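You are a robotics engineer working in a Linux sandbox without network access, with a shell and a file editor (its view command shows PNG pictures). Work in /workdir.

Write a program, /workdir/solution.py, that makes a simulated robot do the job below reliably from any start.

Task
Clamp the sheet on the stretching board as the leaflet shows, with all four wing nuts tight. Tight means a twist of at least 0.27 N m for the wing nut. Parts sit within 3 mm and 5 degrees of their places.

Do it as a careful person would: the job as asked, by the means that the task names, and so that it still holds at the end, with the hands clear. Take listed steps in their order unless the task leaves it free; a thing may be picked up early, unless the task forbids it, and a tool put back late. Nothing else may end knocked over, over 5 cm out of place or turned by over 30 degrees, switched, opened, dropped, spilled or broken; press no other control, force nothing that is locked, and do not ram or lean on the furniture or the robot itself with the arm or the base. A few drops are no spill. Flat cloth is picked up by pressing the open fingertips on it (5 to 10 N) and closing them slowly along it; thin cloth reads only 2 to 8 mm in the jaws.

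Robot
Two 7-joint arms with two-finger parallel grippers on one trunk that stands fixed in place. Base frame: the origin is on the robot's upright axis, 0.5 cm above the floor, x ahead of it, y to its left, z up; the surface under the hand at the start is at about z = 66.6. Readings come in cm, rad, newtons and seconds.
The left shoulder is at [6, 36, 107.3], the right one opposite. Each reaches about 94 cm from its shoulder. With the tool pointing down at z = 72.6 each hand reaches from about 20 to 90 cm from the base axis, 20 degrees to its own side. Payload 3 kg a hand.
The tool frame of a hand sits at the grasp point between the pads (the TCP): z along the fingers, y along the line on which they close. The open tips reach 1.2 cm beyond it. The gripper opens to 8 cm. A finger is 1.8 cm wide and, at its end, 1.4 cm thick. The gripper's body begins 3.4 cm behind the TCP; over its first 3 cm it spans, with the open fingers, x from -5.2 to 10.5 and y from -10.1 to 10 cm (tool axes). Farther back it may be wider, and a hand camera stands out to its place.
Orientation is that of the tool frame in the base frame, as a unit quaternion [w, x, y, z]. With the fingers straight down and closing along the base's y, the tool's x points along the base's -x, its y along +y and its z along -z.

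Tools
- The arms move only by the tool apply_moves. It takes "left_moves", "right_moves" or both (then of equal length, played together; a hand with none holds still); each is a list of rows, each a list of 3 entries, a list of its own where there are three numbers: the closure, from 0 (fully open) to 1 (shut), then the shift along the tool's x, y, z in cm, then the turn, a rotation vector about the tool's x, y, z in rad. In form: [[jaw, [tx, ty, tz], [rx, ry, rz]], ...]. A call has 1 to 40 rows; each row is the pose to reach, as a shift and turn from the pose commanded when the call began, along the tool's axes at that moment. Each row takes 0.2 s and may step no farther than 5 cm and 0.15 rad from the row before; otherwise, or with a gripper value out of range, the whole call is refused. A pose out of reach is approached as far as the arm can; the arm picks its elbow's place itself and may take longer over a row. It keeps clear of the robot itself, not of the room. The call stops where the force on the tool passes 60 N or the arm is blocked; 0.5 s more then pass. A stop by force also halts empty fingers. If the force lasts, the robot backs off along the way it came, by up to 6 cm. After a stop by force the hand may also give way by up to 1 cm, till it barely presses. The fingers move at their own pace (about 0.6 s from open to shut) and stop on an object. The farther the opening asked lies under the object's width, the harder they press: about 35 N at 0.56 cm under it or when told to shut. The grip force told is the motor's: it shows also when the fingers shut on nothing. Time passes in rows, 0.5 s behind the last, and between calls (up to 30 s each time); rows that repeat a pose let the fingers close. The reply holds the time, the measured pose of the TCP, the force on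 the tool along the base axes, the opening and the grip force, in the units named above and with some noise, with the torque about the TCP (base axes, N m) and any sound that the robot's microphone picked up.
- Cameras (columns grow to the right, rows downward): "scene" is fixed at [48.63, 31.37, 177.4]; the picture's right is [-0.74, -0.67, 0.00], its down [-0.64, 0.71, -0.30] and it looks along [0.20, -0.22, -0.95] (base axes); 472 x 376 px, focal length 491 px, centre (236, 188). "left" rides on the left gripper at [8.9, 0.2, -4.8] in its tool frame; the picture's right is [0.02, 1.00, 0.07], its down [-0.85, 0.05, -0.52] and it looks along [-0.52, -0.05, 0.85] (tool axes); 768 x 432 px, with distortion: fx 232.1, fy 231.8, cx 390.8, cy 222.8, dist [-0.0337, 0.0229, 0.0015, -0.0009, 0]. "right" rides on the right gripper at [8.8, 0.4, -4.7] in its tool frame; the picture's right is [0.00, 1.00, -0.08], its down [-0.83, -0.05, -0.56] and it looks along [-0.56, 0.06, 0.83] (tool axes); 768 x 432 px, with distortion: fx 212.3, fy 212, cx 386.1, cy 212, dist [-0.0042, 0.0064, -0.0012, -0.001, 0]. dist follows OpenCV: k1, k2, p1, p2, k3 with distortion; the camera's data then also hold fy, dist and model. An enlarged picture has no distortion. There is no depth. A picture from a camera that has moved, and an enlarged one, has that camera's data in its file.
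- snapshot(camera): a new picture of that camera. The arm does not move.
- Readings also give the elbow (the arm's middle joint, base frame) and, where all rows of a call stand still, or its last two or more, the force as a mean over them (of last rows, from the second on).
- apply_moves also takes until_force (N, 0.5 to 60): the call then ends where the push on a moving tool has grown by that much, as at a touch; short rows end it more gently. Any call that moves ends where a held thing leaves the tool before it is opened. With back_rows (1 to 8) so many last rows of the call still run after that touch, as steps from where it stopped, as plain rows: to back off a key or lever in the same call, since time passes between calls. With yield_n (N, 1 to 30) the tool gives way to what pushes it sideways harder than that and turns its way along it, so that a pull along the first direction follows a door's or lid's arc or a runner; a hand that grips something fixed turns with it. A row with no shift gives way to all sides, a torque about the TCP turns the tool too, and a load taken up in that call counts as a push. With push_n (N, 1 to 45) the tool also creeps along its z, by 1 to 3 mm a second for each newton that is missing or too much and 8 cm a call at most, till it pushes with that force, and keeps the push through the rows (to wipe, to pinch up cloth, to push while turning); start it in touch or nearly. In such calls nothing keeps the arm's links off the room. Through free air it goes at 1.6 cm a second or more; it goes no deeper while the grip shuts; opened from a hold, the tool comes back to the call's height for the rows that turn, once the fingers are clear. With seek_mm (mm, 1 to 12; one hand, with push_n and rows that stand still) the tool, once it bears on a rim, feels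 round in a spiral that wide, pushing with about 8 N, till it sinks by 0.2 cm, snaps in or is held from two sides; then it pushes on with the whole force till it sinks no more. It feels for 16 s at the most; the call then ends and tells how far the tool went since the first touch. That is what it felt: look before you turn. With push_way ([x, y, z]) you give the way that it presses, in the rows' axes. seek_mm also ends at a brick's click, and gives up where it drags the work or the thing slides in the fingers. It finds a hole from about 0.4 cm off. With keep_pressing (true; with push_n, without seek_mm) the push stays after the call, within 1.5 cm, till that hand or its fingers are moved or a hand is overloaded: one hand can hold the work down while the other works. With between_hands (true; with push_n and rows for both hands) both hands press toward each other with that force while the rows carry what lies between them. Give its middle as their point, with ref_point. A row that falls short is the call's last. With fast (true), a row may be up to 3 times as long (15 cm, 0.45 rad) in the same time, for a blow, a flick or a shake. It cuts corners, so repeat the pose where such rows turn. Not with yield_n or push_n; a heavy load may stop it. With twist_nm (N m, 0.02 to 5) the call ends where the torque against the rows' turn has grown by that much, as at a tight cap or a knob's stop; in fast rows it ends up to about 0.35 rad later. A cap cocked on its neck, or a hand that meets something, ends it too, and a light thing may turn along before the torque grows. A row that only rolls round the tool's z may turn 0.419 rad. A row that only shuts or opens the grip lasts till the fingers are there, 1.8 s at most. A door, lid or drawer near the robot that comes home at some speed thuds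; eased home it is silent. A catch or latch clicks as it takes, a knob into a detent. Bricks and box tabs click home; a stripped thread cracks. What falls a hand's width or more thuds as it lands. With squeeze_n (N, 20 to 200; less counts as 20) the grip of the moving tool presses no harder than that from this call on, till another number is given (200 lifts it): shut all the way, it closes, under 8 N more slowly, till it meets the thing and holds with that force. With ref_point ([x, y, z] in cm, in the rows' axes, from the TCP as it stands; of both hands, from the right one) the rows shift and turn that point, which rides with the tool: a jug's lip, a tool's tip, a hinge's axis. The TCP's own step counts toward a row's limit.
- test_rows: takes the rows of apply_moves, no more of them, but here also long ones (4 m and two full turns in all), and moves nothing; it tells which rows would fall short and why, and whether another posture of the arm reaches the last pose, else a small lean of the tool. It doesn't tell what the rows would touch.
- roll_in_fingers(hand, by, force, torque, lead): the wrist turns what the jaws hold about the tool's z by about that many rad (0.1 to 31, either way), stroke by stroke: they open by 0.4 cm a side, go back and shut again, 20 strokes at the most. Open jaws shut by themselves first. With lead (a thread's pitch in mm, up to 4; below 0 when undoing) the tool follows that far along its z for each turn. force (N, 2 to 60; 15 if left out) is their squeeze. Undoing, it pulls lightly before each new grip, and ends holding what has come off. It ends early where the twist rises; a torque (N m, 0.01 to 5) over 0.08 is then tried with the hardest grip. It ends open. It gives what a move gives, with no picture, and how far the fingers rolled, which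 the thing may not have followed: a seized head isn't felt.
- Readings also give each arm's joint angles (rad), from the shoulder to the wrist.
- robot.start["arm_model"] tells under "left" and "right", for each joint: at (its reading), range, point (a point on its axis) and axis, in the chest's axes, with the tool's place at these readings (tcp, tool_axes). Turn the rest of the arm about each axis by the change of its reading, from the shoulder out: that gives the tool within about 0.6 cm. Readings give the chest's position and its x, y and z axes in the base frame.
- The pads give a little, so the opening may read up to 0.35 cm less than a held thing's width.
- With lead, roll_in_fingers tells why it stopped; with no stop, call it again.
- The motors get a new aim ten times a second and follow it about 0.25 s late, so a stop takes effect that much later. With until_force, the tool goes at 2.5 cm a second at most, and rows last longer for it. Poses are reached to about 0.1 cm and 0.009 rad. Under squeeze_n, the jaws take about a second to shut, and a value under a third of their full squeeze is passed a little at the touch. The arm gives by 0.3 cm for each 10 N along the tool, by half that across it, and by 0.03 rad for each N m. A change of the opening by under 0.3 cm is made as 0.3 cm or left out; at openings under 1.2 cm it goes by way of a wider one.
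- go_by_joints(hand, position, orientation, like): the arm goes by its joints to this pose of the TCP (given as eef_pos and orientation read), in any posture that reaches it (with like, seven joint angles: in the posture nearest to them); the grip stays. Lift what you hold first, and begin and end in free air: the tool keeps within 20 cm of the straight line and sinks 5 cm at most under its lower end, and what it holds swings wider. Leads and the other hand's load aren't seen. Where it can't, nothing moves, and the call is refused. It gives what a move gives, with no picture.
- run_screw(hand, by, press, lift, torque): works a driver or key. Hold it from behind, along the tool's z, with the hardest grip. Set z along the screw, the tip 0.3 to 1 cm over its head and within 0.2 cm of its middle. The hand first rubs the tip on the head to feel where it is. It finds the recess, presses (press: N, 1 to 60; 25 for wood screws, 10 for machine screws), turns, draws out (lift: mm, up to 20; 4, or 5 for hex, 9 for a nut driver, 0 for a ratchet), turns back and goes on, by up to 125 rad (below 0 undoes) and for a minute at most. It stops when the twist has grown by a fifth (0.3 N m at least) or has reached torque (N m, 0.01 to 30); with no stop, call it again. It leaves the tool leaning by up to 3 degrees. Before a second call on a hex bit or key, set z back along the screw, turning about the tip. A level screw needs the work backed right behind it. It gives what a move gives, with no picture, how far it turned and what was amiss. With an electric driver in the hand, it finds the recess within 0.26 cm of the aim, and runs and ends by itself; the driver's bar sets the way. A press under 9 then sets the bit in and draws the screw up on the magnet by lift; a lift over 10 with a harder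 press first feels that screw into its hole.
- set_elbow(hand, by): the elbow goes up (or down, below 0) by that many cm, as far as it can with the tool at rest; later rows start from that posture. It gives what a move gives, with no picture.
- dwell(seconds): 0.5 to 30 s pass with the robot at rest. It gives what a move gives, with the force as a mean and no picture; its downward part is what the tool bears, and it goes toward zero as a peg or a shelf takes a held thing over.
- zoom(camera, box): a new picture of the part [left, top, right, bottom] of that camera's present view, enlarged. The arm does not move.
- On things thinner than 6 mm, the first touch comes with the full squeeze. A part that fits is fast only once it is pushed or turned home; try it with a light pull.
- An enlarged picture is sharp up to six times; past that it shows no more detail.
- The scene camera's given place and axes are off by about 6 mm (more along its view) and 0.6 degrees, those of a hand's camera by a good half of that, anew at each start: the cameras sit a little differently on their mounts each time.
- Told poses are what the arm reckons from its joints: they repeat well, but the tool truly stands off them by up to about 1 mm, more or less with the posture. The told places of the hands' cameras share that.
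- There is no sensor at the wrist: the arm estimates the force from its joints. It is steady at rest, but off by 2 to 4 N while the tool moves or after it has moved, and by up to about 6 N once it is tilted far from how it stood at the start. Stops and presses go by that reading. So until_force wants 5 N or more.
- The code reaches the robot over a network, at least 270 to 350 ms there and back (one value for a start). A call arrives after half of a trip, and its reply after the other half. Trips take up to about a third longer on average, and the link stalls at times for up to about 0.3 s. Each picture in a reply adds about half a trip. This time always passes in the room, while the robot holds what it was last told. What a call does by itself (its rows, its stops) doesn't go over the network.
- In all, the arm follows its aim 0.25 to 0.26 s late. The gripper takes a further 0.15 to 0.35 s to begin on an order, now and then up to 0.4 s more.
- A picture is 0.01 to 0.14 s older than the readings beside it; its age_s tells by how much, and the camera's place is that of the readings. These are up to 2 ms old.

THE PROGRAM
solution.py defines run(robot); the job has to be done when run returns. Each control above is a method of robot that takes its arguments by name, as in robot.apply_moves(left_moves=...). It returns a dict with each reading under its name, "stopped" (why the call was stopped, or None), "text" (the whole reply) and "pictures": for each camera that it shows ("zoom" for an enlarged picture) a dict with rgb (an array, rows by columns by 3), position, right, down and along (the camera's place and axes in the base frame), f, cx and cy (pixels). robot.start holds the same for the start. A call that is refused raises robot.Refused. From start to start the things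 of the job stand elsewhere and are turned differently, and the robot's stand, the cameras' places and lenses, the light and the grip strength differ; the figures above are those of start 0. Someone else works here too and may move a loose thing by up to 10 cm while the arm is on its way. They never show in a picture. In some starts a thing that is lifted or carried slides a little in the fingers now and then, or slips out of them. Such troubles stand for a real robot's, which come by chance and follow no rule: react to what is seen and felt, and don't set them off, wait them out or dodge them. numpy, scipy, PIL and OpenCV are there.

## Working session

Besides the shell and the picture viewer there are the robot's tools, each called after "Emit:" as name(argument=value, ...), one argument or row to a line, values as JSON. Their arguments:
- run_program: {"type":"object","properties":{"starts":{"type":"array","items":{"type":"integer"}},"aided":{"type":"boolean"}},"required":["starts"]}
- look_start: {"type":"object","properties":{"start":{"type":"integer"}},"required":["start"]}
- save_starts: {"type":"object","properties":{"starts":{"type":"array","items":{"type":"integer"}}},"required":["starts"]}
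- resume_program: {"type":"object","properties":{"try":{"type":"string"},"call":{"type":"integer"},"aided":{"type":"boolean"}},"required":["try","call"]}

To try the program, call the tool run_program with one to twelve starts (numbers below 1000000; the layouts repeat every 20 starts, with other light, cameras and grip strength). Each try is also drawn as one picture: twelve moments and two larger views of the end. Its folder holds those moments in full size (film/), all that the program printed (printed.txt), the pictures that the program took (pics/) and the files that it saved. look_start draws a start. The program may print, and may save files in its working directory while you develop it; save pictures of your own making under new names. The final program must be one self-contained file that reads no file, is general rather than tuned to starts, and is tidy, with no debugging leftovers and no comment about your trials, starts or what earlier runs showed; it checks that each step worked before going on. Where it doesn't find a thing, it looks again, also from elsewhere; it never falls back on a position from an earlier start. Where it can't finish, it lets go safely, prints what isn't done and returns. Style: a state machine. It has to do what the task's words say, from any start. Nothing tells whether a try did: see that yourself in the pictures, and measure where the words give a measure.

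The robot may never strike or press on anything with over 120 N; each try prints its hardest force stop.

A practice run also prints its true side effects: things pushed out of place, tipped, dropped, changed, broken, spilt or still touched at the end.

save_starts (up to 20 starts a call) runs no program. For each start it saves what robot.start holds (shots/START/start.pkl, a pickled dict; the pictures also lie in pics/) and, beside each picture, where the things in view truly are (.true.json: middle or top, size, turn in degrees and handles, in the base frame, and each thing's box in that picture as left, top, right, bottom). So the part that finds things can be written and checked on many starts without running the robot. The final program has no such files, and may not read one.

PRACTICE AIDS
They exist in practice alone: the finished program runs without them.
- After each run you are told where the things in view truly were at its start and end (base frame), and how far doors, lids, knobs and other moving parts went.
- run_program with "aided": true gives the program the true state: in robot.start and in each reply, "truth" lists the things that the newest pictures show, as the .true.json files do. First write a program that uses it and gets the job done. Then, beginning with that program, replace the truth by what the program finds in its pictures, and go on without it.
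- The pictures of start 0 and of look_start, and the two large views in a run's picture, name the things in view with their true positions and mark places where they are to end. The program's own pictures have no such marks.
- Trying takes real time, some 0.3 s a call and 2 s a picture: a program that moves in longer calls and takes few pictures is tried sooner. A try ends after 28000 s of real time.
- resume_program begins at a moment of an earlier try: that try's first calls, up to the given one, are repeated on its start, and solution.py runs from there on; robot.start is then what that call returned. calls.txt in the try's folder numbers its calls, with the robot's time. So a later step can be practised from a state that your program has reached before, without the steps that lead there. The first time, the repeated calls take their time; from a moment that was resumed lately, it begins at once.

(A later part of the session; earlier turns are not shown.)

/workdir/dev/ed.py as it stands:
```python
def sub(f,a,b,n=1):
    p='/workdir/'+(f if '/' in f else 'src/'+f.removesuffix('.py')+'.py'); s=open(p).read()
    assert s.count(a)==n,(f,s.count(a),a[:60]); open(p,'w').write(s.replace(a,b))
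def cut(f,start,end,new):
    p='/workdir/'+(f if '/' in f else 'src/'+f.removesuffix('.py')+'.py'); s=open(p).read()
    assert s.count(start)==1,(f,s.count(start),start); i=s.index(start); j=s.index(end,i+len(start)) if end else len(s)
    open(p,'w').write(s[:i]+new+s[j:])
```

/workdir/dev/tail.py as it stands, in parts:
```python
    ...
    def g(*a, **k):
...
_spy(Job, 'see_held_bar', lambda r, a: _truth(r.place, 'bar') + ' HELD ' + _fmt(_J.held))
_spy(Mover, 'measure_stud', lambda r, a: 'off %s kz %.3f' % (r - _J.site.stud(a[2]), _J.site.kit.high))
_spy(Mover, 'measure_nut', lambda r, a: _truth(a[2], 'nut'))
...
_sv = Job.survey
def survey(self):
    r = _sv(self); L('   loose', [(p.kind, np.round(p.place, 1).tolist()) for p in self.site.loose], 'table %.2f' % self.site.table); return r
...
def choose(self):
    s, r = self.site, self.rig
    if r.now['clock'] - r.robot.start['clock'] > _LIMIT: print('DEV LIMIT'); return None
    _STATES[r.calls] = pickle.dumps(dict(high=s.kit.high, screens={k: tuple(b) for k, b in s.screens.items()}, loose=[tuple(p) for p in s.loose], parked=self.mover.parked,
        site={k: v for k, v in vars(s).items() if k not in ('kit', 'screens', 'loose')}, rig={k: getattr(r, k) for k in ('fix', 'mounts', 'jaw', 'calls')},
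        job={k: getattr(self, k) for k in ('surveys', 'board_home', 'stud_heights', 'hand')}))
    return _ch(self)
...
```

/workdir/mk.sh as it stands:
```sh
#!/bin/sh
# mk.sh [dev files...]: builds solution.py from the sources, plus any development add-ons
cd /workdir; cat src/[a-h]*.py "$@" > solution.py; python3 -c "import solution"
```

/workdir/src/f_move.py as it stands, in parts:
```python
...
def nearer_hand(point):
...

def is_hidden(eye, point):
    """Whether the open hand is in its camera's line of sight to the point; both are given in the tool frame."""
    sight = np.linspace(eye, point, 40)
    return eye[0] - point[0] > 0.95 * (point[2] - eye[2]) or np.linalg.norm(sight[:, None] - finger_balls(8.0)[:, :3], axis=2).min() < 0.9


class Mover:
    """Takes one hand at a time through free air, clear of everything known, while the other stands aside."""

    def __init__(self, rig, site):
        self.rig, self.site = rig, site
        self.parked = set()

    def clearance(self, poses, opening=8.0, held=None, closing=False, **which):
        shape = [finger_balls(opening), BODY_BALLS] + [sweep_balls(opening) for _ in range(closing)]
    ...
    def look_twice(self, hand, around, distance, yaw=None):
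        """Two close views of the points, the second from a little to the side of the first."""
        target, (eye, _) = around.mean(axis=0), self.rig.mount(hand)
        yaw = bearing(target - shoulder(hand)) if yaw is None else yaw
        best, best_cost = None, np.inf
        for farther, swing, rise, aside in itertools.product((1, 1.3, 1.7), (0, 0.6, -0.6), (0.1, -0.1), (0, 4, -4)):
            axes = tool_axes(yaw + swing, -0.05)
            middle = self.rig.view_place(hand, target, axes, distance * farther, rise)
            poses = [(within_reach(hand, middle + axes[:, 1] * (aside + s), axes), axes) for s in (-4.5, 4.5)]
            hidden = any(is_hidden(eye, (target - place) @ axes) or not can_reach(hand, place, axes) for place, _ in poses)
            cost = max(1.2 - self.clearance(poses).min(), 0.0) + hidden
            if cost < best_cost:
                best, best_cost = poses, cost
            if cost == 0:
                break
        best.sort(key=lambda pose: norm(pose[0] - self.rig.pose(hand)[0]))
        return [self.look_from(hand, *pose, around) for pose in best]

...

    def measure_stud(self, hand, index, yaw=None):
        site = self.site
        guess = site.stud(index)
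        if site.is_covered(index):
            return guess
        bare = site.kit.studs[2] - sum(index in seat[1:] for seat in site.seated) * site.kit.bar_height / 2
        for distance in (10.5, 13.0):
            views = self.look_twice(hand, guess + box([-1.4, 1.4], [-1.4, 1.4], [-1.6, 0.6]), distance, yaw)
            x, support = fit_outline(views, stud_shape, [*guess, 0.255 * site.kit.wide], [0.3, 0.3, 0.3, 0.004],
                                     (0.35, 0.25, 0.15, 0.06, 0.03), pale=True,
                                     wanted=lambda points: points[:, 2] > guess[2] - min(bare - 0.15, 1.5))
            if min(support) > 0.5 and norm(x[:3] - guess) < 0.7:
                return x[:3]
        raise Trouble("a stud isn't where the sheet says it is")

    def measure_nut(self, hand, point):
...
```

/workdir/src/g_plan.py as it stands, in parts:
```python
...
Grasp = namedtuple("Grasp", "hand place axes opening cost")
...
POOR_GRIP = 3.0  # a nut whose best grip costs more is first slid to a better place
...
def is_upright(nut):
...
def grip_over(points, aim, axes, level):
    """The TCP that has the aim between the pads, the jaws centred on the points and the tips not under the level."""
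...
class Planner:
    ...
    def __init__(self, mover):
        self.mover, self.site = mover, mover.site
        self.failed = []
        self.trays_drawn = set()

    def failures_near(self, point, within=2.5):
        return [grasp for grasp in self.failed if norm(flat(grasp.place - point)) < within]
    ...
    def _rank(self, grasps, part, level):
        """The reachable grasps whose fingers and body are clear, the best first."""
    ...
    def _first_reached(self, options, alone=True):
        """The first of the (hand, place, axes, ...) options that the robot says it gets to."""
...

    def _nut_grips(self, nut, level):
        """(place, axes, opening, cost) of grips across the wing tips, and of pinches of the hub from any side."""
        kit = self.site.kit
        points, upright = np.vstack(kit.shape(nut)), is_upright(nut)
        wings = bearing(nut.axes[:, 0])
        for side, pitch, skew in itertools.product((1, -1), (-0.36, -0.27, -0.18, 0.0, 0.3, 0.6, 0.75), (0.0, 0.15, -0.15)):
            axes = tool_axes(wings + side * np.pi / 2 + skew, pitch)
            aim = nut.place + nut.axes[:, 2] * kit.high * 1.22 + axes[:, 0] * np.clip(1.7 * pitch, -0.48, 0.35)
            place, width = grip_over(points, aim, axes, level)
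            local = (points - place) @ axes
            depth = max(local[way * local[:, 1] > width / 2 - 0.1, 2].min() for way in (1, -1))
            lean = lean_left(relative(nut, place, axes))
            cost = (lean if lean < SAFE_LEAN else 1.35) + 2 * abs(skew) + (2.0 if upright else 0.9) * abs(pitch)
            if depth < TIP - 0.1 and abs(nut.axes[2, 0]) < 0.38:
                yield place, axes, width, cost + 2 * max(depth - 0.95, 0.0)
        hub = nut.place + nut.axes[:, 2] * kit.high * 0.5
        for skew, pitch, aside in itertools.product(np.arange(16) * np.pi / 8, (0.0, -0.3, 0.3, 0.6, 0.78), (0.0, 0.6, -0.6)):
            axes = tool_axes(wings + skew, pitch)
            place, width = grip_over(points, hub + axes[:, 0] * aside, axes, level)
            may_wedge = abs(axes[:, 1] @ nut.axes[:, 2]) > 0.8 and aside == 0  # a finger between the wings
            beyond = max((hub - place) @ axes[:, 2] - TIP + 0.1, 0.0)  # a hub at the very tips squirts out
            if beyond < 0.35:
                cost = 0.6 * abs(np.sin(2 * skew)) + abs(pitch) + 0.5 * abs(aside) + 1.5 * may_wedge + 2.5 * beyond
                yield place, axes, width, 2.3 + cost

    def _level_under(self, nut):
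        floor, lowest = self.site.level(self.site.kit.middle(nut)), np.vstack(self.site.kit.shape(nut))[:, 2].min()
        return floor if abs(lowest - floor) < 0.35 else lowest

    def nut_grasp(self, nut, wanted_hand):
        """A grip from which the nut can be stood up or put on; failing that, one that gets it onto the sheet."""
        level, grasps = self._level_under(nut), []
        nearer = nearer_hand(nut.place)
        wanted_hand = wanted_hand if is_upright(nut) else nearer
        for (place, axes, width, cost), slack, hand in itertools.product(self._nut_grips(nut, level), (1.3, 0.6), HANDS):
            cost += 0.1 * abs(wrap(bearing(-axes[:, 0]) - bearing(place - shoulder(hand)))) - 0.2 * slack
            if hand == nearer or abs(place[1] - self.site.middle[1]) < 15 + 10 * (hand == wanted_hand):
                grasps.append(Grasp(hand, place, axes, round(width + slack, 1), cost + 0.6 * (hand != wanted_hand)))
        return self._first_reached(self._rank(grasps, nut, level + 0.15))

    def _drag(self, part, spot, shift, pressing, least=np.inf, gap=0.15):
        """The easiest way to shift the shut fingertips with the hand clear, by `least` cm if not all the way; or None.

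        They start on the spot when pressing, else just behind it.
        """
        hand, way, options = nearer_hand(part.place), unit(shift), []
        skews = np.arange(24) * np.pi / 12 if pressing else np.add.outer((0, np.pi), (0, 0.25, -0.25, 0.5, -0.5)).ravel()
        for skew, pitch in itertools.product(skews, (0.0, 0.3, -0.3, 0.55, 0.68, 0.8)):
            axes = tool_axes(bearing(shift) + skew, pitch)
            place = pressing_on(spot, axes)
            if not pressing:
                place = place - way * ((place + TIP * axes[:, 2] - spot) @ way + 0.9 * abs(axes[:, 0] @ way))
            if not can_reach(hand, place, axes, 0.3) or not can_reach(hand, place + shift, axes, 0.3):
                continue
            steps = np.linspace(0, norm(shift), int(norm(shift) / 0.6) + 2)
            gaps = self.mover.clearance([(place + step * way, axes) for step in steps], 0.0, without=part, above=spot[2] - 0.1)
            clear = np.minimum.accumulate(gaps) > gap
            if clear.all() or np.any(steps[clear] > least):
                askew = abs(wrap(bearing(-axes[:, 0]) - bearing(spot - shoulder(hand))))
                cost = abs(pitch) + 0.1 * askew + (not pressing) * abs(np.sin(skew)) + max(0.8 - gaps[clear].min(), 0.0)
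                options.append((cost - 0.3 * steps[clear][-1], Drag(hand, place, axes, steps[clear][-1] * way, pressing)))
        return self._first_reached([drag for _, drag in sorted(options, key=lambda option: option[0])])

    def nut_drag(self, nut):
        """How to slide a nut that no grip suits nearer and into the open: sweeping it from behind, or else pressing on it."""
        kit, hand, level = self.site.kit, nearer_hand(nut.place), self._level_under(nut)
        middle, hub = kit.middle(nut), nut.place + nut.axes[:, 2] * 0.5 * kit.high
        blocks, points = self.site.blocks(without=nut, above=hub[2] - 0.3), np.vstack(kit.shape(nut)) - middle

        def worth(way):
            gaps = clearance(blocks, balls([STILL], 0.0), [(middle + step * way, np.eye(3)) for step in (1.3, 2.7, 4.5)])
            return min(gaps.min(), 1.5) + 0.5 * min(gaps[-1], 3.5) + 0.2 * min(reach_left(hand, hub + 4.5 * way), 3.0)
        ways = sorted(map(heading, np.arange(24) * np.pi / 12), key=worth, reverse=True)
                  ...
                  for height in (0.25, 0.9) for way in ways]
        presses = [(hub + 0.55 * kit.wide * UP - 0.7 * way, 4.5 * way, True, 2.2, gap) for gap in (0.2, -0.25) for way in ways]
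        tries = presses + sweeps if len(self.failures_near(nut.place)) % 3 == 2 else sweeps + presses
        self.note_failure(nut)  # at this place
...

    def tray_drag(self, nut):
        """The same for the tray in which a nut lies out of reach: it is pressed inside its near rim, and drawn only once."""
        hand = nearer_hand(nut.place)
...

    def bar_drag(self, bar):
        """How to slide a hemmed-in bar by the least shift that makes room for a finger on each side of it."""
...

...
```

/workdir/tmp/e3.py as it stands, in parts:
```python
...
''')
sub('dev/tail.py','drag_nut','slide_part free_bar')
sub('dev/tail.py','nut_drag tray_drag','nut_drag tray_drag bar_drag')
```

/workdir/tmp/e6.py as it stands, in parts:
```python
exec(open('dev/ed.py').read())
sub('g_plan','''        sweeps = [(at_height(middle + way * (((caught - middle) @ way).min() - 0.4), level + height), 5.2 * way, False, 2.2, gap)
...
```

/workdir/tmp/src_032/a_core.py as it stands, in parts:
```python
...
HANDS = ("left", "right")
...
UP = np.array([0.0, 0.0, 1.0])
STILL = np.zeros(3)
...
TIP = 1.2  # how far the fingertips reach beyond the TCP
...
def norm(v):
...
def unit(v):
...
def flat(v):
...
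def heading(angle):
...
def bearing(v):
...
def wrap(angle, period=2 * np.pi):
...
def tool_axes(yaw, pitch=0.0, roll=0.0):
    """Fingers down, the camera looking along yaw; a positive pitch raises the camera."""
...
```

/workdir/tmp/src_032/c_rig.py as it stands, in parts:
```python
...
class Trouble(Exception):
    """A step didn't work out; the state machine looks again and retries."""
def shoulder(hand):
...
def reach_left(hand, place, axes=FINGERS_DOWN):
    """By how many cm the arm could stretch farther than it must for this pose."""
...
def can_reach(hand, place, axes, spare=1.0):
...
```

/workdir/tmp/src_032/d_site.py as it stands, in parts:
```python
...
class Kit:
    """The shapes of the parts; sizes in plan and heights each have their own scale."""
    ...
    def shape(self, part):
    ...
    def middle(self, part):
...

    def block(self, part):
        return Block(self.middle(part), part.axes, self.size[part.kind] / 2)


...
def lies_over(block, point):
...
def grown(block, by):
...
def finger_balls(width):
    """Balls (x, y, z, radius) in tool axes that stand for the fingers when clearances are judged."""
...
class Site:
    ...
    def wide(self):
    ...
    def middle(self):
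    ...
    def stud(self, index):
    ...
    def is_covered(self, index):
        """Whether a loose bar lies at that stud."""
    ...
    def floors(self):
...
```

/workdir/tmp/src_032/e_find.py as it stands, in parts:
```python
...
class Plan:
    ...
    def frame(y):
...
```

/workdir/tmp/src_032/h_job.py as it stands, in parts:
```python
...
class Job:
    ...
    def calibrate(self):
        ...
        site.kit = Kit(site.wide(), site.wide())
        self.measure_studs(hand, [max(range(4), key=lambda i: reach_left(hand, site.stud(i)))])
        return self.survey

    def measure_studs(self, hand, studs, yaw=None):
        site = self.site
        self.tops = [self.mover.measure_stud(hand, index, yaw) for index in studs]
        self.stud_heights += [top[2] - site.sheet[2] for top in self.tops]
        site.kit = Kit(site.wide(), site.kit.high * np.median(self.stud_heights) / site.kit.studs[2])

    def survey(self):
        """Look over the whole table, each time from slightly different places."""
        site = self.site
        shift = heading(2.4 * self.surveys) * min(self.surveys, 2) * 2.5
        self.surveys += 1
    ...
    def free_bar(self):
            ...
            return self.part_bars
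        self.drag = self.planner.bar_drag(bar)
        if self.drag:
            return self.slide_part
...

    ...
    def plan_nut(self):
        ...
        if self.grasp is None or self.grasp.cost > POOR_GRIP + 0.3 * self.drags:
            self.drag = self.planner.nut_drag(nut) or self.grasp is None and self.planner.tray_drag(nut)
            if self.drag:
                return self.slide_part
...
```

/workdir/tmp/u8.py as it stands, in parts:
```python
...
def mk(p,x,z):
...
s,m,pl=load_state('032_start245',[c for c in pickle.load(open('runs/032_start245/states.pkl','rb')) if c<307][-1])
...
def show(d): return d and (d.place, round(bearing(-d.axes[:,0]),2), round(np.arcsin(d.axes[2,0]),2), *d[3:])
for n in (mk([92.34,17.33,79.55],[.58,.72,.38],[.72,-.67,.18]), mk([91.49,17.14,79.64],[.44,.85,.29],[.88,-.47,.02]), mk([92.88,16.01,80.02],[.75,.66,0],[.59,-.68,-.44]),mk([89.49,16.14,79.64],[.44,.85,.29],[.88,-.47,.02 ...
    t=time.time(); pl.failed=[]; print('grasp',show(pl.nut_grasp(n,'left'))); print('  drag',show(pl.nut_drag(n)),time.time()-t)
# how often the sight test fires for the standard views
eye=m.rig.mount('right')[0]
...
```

View /workdir/tmp/m.png

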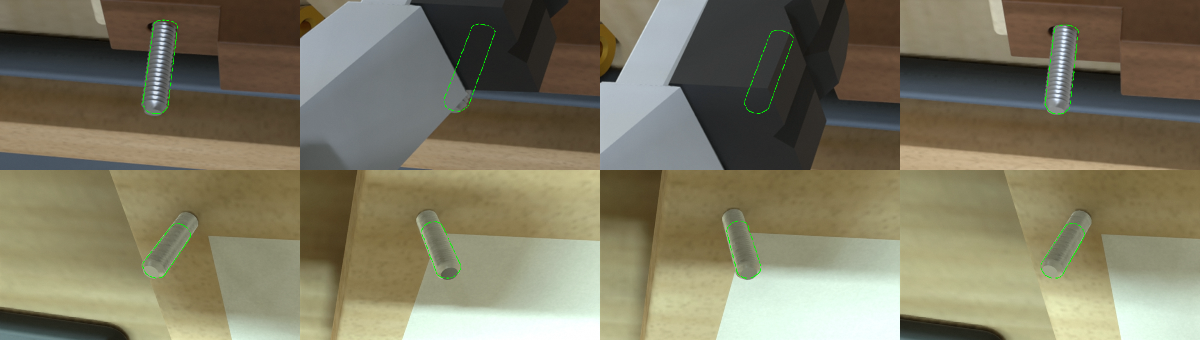

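```bash
cd /workdir && cat > tmp/e7.py <<'E'
exec(open('dev/ed.py').read())
cut('f_move','def is_hidden(','class Mover:','''def sight_cost(eye, point):
    """How badly the open hand's camera sees the point; both are given in the tool frame."""
    past_fingers = np.linalg.norm(np.linspace(eye, point, 40)[:, None] - finger_balls(8.0)[:, :3], axis=2).min()
    return 1.0 * (past_fingers < 0.9) + 0.3 * (eye[0] - point[0] > 0.95 * (point[2] - eye[2]))


''')
sub('f_move','''            hidden = any(is_hidden(eye, (target - place) @ axes) or not can_reach(hand, place, axes) for place, _ in poses)
            cost = max(1.2 - self.clearance(poses).min(), 0.0) + hidden
''','''            cost = sum(sight_cost(eye, (target - place) @ axes) + 0.7 * (not can_reach(hand, place, axes)) for place, _ in poses)
            cost += max(1.2 - self.clearance(poses).min(), 0.0)
''')
sub('f_move','''    def measure_stud(self, hand, index, yaw=None):
        site = self.site
        guess = site.stud(index)
        if site.is_covered(index):
            return guess
''','''    def measure_stud(self, hand, index, yaw=None):
        """The top of that stud; None if it is covered or two pairs of views don't show it clearly."""
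        site = self.site
        guess = site.stud(index)
        if site.is_covered(index):
            return None
''')
sub('f_move','''        raise Trouble("a stud isn't where the sheet says it is")
''','''        return None
''')
sub('h_job','''        self.measure_studs(hand, [max(range(4), key=lambda i: reach_left(hand, site.stud(i)))])
        return self.survey
''','''        for index in sorted(range(4), key=lambda i: -reach_left(hand, site.stud(i))):
            self.measure_studs(hand, [index])
            if self.stud_heights:
                return self.survey
        raise Trouble("no stud shows where the sheet says they are")
''')
cut('h_job','    def measure_studs(','    def survey(','''    def measure_studs(self, hand, studs, yaw=None):
        """Set self.tops to the tops of these studs; the board's outline gives those that don't show clearly."""
        site = self.site
        tops = [self.mover.measure_stud(hand, index, yaw) for index in studs]
        self.stud_heights += [top[2] - site.sheet[2] for top in tops if top is not None]
        if self.stud_heights:
            site.kit = Kit(site.wide(), site.kit.high * np.median(self.stud_heights) / site.kit.studs[2])
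        self.tops = [site.stud(index) if top is None else top for index, top in zip(studs, tops)]

''')
sub('g_plan','''    def _nut_grips(self, nut, level):
        """(place, axes, opening, cost) of grips across the wing tips, and of pinches of the hub from any side."""
''','''    def _wing_grips(self, nut, level):
        """(place, axes, width, cost) of grips across the wing tips."""
''')
cut('g_plan','''        hub = nut.place + nut.axes[:, 2] * kit.high * 0.5
        for skew''','    def _level_under','''
    def _pinches(self, nut, level, variants):
        """The same for pinches of the hub, each varied in yaw, pitch, and its shift along the tool's x and y and upward."""
        points, hub = np.vstack(self.site.kit.shape(nut)), self.site.kit.hub(nut)
        for skew, pitch, aside, across, lift in variants:
            axes = tool_axes(bearing(nut.axes[:, 0]) + skew, pitch)
            place, width = grip_over(points, hub + axes[:, 0] * aside, axes, level + lift)
            may_wedge = abs(axes[:, 1] @ nut.axes[:, 2]) > 0.8 and abs(aside) < 0.4  # a finger between the wings
            beyond = (hub - place) @ axes[:, 2] - TIP + 0.3  # a hub at the very tips squirts out
            if beyond < 0.25 and any(reach_left(hand, place, axes) > 0 for hand in HANDS):
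                cost = 0.6 * abs(np.sin(2 * skew)) + abs(pitch) + 0.5 * abs(aside - 0.5 * pitch) + 1.5 * may_wedge
                cost += 2.5 * max(beyond, 0.0) + 0.2 * abs(across) + lift
                yield place + across * axes[:, 1], axes, width + 2 * abs(across), 2.3 + cost

''')
cut('g_plan','    def nut_grasp(','    def _drag(','''    def _best_grip(self, nut, level, grips, wanted_hand):
        nearer, grasps = nearer_hand(nut.place), []
        for (place, axes, width, cost), slack, hand in itertools.product(grips, (1.3, 0.6), HANDS):
            cost += 0.1 * abs(wrap(bearing(-axes[:, 0]) - bearing(place - shoulder(hand)))) - 0.2 * slack
            if hand == nearer or abs(place[1] - self.site.middle[1]) < 15 + 10 * (hand == wanted_hand):
                grasps.append(Grasp(hand, place, axes, round(width + slack, 1), cost + 0.6 * (hand != wanted_hand)))
        return self._first_reached(self._rank(grasps, nut, level + 0.15))

    def nut_grasp(self, nut, wanted_hand):
        """A grip from which the nut can be stood up or put on; failing that, one that gets it onto the sheet."""
        level, hand = self._level_under(nut), wanted_hand if is_upright(nut) else nearer_hand(nut.place)
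        plain = itertools.product(np.arange(16) * np.pi / 8, (0.0, -0.3, 0.3, 0.6, 0.78), (0.0, 0.6, -0.6), [0.0], [0.0])
        grasp = self._best_grip(nut, level, [*self._wing_grips(nut, level), *self._pinches(nut, level, plain)], hand)
        if grasp is not None and grasp.cost < POOR_GRIP:
            return grasp
        odd = self.random.uniform([0, -0.3, -0.6, -0.8, 0], [2 * np.pi, 0.82, 0.6, 0.8, 0.35], (12000, 5))
        other = self._best_grip(nut, level, list(itertools.islice(self._pinches(nut, level, odd), 600)), hand)
        return min(filter(None, (grasp, other)), key=lambda found: found.cost, default=None)

''')
sub('g_plan','''        self.trays_drawn = set()
''','''        self.trays_drawn = set()
        self.random = np.random.default_rng(0)
''')
sub('g_plan','''        middle, hub = kit.middle(nut), nut.place + nut.axes[:, 2] * 0.5 * kit.high
''','''        middle, hub = kit.middle(nut), kit.hub(nut)
''')
sub('d_site','''    def block(self, part):''','''    def hub(self, nut):
        return nut.place + nut.axes[:, 2] * 0.5 * self.high

    def block(self, part):''')
cut('g_plan','    def tray_drag(','    def bar_drag(','''    def tray_drag(self, part):
        """How to draw the tray in which a part lies at the limit of reach a little nearer; each tray is drawn only once."""
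        hand = nearer_hand(part.place)
        if hand in self.trays_drawn or reach_left(hand, part.place) > 0:
            return None
        for tray, from_rim, aside in itertools.product(self.site.floors()[1:], (2.5, 5.0, 8.0), (0, 2, -2, 4, -4)):
            inward = tray.axes[:, 0] * np.sign(tray.axes[:, 0] @ (shoulder(hand) - tray.middle))
            spot = tray.middle + (tray.half[0] - from_rim) * inward + tray.axes @ [0, aside, tray.half[2] + 0.2]
            drag = lies_over(tray, self.site.kit.middle(part)) and self._drag(None, spot, 0.1 * inward, True)
            if drag:
                self.trays_drawn.add(hand)
                return drag._replace(shift=4.4 * inward)
        return None

''')
sub('g_plan','''        hand, way, options = nearer_hand(part.place), unit(shift), []''','''        hand, way, options = nearer_hand(spot), unit(shift), []''')
sub('g_plan','''    def nut_drag(self, nut):
        """How to slide a nut that no grip suits nearer and into the open: sweeping it from behind, or else pressing on it."""''','''    def nut_drag(self, nut, at_need):
        """How to slide a nut nearer and into the open: sweeping it from behind or, at need, pressing on it."""''')
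sub('g_plan','''        presses = [(hub + 0.55 * kit.wide * UP - 0.7 * way, 4.5 * way, True, 2.2, gap) for gap in (0.2, -0.25) for way in ways]
''','''        presses = [(hub + 0.55 * kit.wide * UP - behind * way, 4.5 * way, True, 2.2, gap)
                   for behind, gap in ((0.7, 0.2), (0.7, -0.25), (0.35, -0.25)) for way in ways if at_need]
''')
sub('h_job','''            self.drag = self.planner.nut_drag(nut) or self.grasp is None and self.planner.tray_drag(nut)
''','''            self.drag = self.planner.tray_drag(nut) or self.planner.nut_drag(nut, at_need=self.grasp is None)
''')
sub('h_job','''        self.drag = self.planner.bar_drag(bar)
''','''        self.drag = self.planner.tray_drag(bar) or self.planner.bar_drag(bar)
''')
sub('dev/tail.py',"'off %s kz %.3f' % (r - _J.site.stud(a[2]), _J.site.kit.high))","'' if r is None else 'off %s kz %.3f' % (r - _J.site.stud(a[2]), _J.site.kit.high))")
E
python3 tmp/e7.py; sed -i 's/pl.nut_drag(n)/pl.nut_drag(n,False)/; /^# how often/,$d; s/^print(list.*//' tmp/u8.py; cat >> tmp/u8.py <<'E'
n=mk([97.06,35.46,80.23],[-.33,-.9,-.29],[-.93,.37,-.07]); print(show(pl.tray_drag(n)))
E
python3 tmp/u8.py | sed 's/np.float64//g'
```

```text
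grasp None
  drag None 0.7430558204650879
grasp (array([92.174, 15.654, 80.586]), -2.71, (0.8), (4.8), (5.033905637192196))
  drag None 0.8770890235900879
grasp (array([92.961, 14.988, 80.538]), -2.91, (0.81), (3.5), (4.883072433962948))
  drag None 0.7741668224334717
grasp (array([89.443, 15.37 , 80.488]), 2.66, (0.37), (6.3), (3.6573026446644725))
  drag (array([91.409, 17.595, 81.376]), -2.59, (0.68), array([-1.733, -3.002,  0.   ]), False) 1.086437702178955
grasp (array([87.529, 13.173, 80.484]), 2.97, (0.34), (5.9), (3.4176351378390417))
  drag None 0.9350199699401855
(array([84.663, 38.516, 80.947]), -0.66, (0.0), array([-3.465,  2.712, -0.   ]), True)
```

```bash
cd /workdir && cat > tmp/u11.py <<'E'
exec(open('tmp/u8.py').read().split('for n in')[0])
tray0=s.trays[0].copy(); s.loose=[]
N=[mk([92.34,17.33,79.55],[.58,.72,.38],[.72,-.67,.18]), mk([91.49,17.14,79.64],[.44,.85,.29],[.88,-.47,.02]),mk([91.62,17.25,79.69],[.56,.78,.29],[.81,-.58,-.02]),mk([92.17,17.33,79.54],[.57,.74,.37],[.76,-.64,.11])]
def sh(n,g):
    if not g: return None
    l=(s.kit.hub(n)-g.place)@g.axes
    return 'c%.1f sk%d p%.2f hub(%.1f %.1f) reach %.1f'%(g.cost,np.degrees(np.arccos(abs(unit(flat(n.axes[:,0]))@g.axes[:,1]))),np.arcsin(g.axes[2,0]),l[0],l[2],reach_left('left',g.place,g.axes))
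for tr in (None,142,123):
    d=STILL if tr is None else 3.8*heading(np.radians(tr)); s.trays[0]=tray0+d; print(tr)
    for n in N+[mk(np.array([97.06,35.46,80.23])+d,[-.33,-.9,-.29],[-.93,.37,-.07])]: print('   ',sh(n,pl.nut_grasp(n,'left')),'|',sh(n,pl.nut_grasp(n,'left')),'| sweep',bool(pl.nut_drag(n,False))); pl.failed=[]
E
python3 tmp/u11.py
```

```text
None
    None | None | sweep False
    c5.0 sk52 p0.82 hub(-0.4 1.0) reach 0.7 | c5.4 sk53 p0.72 hub(-0.5 1.0) reach 0.0 | sweep False
    c5.5 sk56 p0.76 hub(-0.4 1.1) reach 0.6 | c4.8 sk61 p0.76 hub(-0.4 0.9) reach 0.4 | sweep False
    None | None | sweep False
    c2.3 sk8 p0.75 hub(0.3 1.4) reach 0.8 | c2.3 sk8 p0.75 hub(0.3 1.4) reach 0.8 | sweep False
142
    None | None | sweep False
    c4.9 sk54 p0.80 hub(-0.5 0.9) reach 0.3 | c5.3 sk49 p0.76 hub(-0.4 1.0) reach 0.4 | sweep False
    c5.0 sk60 p0.78 hub(-0.4 0.9) reach 0.3 | c5.0 sk61 p0.78 hub(-0.4 1.0) reach 0.5 | sweep False
    None | None | sweep False
    c1.9 sk8 p0.75 hub(0.3 1.4) reach 3.6 | c1.9 sk8 p0.75 hub(0.3 1.4) reach 3.6 | sweep True
123
    c4.6 sk53 p0.81 hub(-0.5 0.8) reach 0.8 | c4.7 sk60 p0.81 hub(-0.5 0.8) reach 0.0 | sweep False
    c4.4 sk22 p0.51 hub(-0.2 0.9) reach 0.5 | c4.0 sk21 p0.61 hub(-0.2 0.9) reach 1.6 | sweep False
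    c4.3 sk58 p0.76 hub(-0.4 0.8) reach 0.5 | c4.4 sk27 p0.61 hub(-0.4 0.9) reach 1.3 | sweep False
    c4.7 sk59 p0.75 hub(-0.5 0.9) reach 0.2 | c4.5 sk61 p0.80 hub(-0.5 0.8) reach 0.1 | sweep False
    c1.9 sk8 p0.75 hub(0.3 1.4) reach 2.7 | c1.9 sk8 p0.75 hub(0.3 1.4) reach 2.7 | sweep True
```

```bash
cd /workdir && cat > tmp/e8.py <<'E'
exec(open('dev/ed.py').read())
cut('g_plan','    def tray_drag(','    def bar_drag(','''    def tray_drag(self, part):
        """For a part at the limit of reach: how to draw the tray under or beside it nearer and aside, once at most."""
        site, hand, middle = self.site, nearer_hand(part.place), self.site.kit.middle(part)
        tray = next((tray for tray in site.floors()[1:] if lies_over(grown(tray, 3.5), middle)), None)
        if tray is None or hand in self.trays_drawn or reach_left(hand, middle) > 0:
            return None
        away = tray.middle - (site.middle if lies_over(tray, middle) else middle)
        inward, aside = (axis * np.sign(axis @ way) for axis, way in zip(tray.axes.T, (shoulder(hand) - tray.middle, away)))
        for from_rim, off in itertools.product((2.5, 5.0, 8.0), (0, 2, -2, 4, -4)):
            spot = tray.middle + (tray.half[0] - from_rim) * inward + off * aside + (tray.half[2] + 0.2) * UP
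            drag = self._drag(None, spot, 0.1 * inward, True)
            if drag:
                self.trays_drawn.add(hand)
                return drag._replace(shift=4.0 * inward + 1.6 * aside)
        return None

''')
E
python3 tmp/e8.py; ./mk.sh dev/tail.py
```

```text
(no output)
```

Emit:
run_program(
  starts=[225,245,265,285,305],
  aided=true,
)

```text
start 225: the program ran to its end; ended at 2060 s after 929 calls; force stops 0; side effects: none; picture: runs/034_start225/film.png
truly, at the start (base frame, cm): stretching board middle [79.5, 3.6, 81.2], turned -125.0 degrees; short clamp bar middle [96.3, 30.3, 80.3], turned -29.0 degrees; long clamp bar middle [90.9, 24.2, 80.3], turned 141.0 degrees; short clamp bar middle [61.3, -20.8, 80.3], turned -31.0 degrees; long clamp bar middle [65.7, -15.0, 80.3], turned 134.0 degrees; wing nut middle [92.4, 16.7, 79.6], turned 63.0 degrees; wing nut middle [96.3, 36.1, 80.2], turned -111.0 degrees; wing nut middle [72.6, -15.0, 79.6], turned -35.0 degrees; wing nut middle [65.1, -29.3, 80.2], turned -174.0 degrees; wing nut tray middle [60.3, -19.7, 79.5], turned -131.0 degrees
truly, at the end (base frame, cm): stretching board middle [77.9, 5.0, 81.2], turned -128.0 degrees; short clamp bar middle [85.9, 15.4, 81.6], turned -38.0 degrees; long clamp bar middle [85.3, -0.7, 81.6], turned 52.0 degrees; short clamp bar middle [69.8, -5.4, 81.6], turned -38.0 degrees; long clamp bar middle [70.5, 10.7, 81.6], turned 52.0 degrees; wing nut middle [93.2, 9.6, 83.4], turned 10.0 degrees; wing nut middle [78.5, 21.0, 83.4], turned 26.0 degrees; wing nut middle [77.2, -11.1, 83.4], turned 154.0 degrees; wing nut middle [62.5, 0.3, 83.4], turned 168.0 degrees; wing nut tray middle [60.4, -19.7, 79.5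], turned -131.0 degrees; sample pan tin middle [34.1, -62.0, 75.0], turned -53.0 degrees
Done: all four bars are in place and all four wing nuts are tight.

start 245: the program ran to its end; ended at 2255 s after 995 calls; force stops 0; side effects: none; picture: runs/034_start245/film.png
truly, at the start (base frame, cm): stretching board middle [79.5, 3.6, 81.2], turned -125.0 degrees; short clamp bar middle [96.3, 30.3, 80.3], turned -29.0 degrees; long clamp bar middle [90.9, 24.2, 80.3], turned 141.0 degrees; short clamp bar middle [61.3, -20.8, 80.3], turned -31.0 degrees; long clamp bar middle [65.7, -15.0, 80.3], turned 134.0 degrees; wing nut middle [93.0, 16.7, 79.7], turned 52.0 degrees; wing nut middle [96.3, 36.1, 80.2], turned -111.0 degrees; wing nut middle [72.3, -14.6, 79.6], turned -39.0 degrees; wing nut middle [65.1, -29.3, 80.2], turned -174.0 degrees; wing nut tray middle [60.3, -19.7, 79.5], turned -131.0 degrees
truly, at the end (base frame, cm): stretching board middle [77.8, 4.9, 81.2], turned -127.0 degrees; short clamp bar middle [85.8, 15.3, 81.6], turned -37.0 degrees; long clamp bar middle [85.2, -0.8, 81.6], turned 53.0 degrees; short clamp bar middle [69.8, -5.5, 81.6], turned -37.0 degrees; long clamp bar middle [70.4, 10.6, 81.6], turned 53.0 degrees; wing nut middle [77.2, -11.2, 83.4], turned -27.0 degrees; wing nut middle [78.3, 20.9, 83.4], turned 1.0 degrees; wing nut middle [93.1, 9.6, 83.4], turned -162.0 degrees; wing nut middle [62.4, 0.1, 83.4], turned 167.0 degrees; wing nut tray middle [60.3, -19.7, 79.5], turned -131.0 degrees; sample pan tin middle [34.1, -62.0, 75.0], turned -53.0 degrees
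put_down: stopped in row 1 (left hand): the held thing left the tool; the commanded pose is now the measured one
Done: all four bars are in place and all four wing nuts are tight.

start 265: the program ran to its end; ended at 2519 s after 1164 calls; force stops 1, the hardest at 60 N; side effects: none; picture: runs/034_start265/film.png
truly, at the start (base frame, cm): stretching board middle [79.5, 3.6, 81.2], turned -125.0 degrees; short clamp bar middle [96.3, 30.4, 80.3], turned -29.0 degrees; long clamp bar middle [90.9, 24.3, 80.3], turned 141.0 degrees; short clamp bar middle [61.3, -20.7, 80.3], turned -31.0 degrees; long clamp bar middle [65.7, -15.0, 80.3], turned 134.0 degrees; wing nut middle [93.0, 16.7, 79.7], turned 53.0 degrees; wing nut middle [96.3, 36.1, 80.2], turned -111.0 degrees; wing nut middle [72.1, -14.6, 79.6], turned -36.0 degrees; wing nut middle [65.1, -29.3, 80.2], turned -174.0 degrees; wing nut tray middle [60.3, -19.7, 79.5], turned -131.0 degrees
truly, at the end (base frame, cm): stretching board middle [77.6, 4.8, 81.2], turned -127.0 degrees; short clamp bar middle [85.5, 15.3, 81.6], turned -37.0 degrees; long clamp bar middle [85.1, -0.8, 81.6], turned 53.0 degrees; short clamp bar middle [69.7, -5.7, 81.6], turned -37.0 degrees; long clamp bar middle [70.2, 10.5, 81.7], turned 53.0 degrees; wing nut middle [95.1, 16.0, 79.5], turned 44.0 degrees; wing nut middle [78.1, 20.9, 83.4], turned -165.0 degrees; wing nut middle [92.9, 9.7, 83.4], turned 14.0 degrees; wing nut middle [77.2, -11.2, 83.4], turned 154.0 degrees; wing nut tray middle [60.3, -19.7, 79.5], turned -131.0 degrees; sample pan tin middle [34.1, -62.0, 75.0], turned -53.0 degrees
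plan_nut: stopped in row 4 (left hand): the held thing left the tool; the commanded pose is now the measured one
plan_nut: there is no way to get at a wing nut
plan_nut: there is no way to get at a wing nut
put_down: stopped in row 4 (right hand): the held thing left the tool; the commanded pose is now the measured one
plan_nut: the wing nut has gone from the board
plan_nut: there is no way to get at a wing nut
plan_nut: there is no way to get at a wing nut
plan_nut: there is no way to get at a wing nut
plan_nut: there is no way to get at a wing nut
Not done: 0 bars are not in place and 1 wing nuts are not tight.

start 285: the program ran to its end; ended at 2268 s after 1056 calls; force stops 0; side effects: none; picture: runs/034_start285/film.png
truly, at the start (base frame, cm): stretching board middle [79.5, 3.6, 81.2], turned -125.0 degrees; short clamp bar middle [96.3, 30.3, 80.3], turned -29.0 degrees; long clamp bar middle [90.9, 24.2, 80.3], turned 141.0 degrees; short clamp bar middle [61.3, -20.8, 80.3], turned -31.0 degrees; long clamp bar middle [65.7, -15.0, 80.3], turned 134.0 degrees; wing nut middle [93.0, 16.8, 79.7], turned 58.0 degrees; wing nut middle [96.3, 36.1, 80.2], turned -111.0 degrees; wing nut middle [72.3, -14.6, 79.6], turned -40.0 degrees; wing nut middle [65.1, -29.3, 80.2], turned -174.0 degrees; wing nut tray middle [60.3, -19.7, 79.5], turned -131.0 degrees
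truly, at the end (base frame, cm): stretching board middle [77.8, 4.4, 81.2], turned -130.0 degrees; short clamp bar middle [86.2, 14.5, 81.6], turned -40.0 degrees; long clamp bar middle [85.0, -1.6, 81.6], turned 50.0 degrees; short clamp bar middle [69.3, -5.6, 81.6], turned -40.0 degrees; long clamp bar middle [70.6, 10.4, 81.6], turned -130.0 degrees; wing nut middle [93.3, 8.4, 83.4], turned 12.0 degrees; wing nut middle [79.0, 20.4, 83.4], turned 14.0 degrees; wing nut middle [76.5, -11.6, 83.4], turned -29.0 degrees; wing nut middle [62.2, 0.3, 83.4], turned 165.0 degrees; wing nut tray middle [60.4, -19.7, 79.5], turned -131.0 degrees; sample pan tin middle [34.1, -62.0, 75.0], turned -53.0 degrees
fetch_bar: stopped in row 3 (left hand): the held thing left the tool; the commanded pose is now the measured one
check_bar: the bar isn't on its studs
fetch_bar: the long part is no longer where it was seen
seat_bar: stopped in row 6 (left hand): the held thing left the tool; the commanded pose is now the measured one
check_bar: the bar isn't on its studs
Done: all four bars are in place and all four wing nuts are tight.

start 305: the program ran to its end; ended at 1980 s after 878 calls; force stops 0; side effects: none; picture: runs/034_start305/film.png
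truly, at the start (base frame, cm): stretching board middle [79.5, 3.6, 81.2], turned -125.0 degrees; short clamp bar middle [96.3, 30.4, 80.3], turned -29.0 degrees; long clamp bar middle [90.9, 24.3, 80.3], turned 141.0 degrees; short clamp bar middle [61.3, -20.7, 80.3], turned -31.0 degrees; long clamp bar middle [65.7, -15.0, 80.3], turned 134.0 degrees; wing nut middle [93.0, 16.7, 79.7], turned 54.0 degrees; wing nut middle [96.3, 36.1, 80.2], turned -111.0 degrees; wing nut middle [72.2, -14.6, 79.6], turned -33.0 degrees; wing nut middle [65.1, -29.3, 80.2], turned -174.0 degrees; wing nut tray middle [60.3, -19.7, 79.5], turned -131.0 degrees
truly, at the end (base frame, cm): stretching board middle [78.1, 4.9, 81.2], turned -125.0 degrees; short clamp bar middle [85.8, 15.6, 81.6], turned -35.0 degrees; long clamp bar middle [85.8, -0.5, 81.6], turned 55.0 degrees; short clamp bar middle [70.6, -5.8, 81.6], turned -35.0 degrees; long clamp bar middle [70.5, 10.4, 81.6], turned 55.0 degrees; wing nut middle [93.3, 10.2, 83.4], turned 18.0 degrees; wing nut middle [78.1, 21.0, 83.4], turned 21.0 degrees; wing nut middle [78.2, -11.1, 83.4], turned -25.0 degrees; wing nut middle [63.0, -0.4, 83.4], turned 168.0 degrees; wing nut tray middle [60.3, -19.7, 79.5], turned -131.0 degrees; sample pan tin middle [34.1, -62.0, 75.0], turned -53.0 degrees
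Done: all four bars are in place and all four wing nuts are tight.
```

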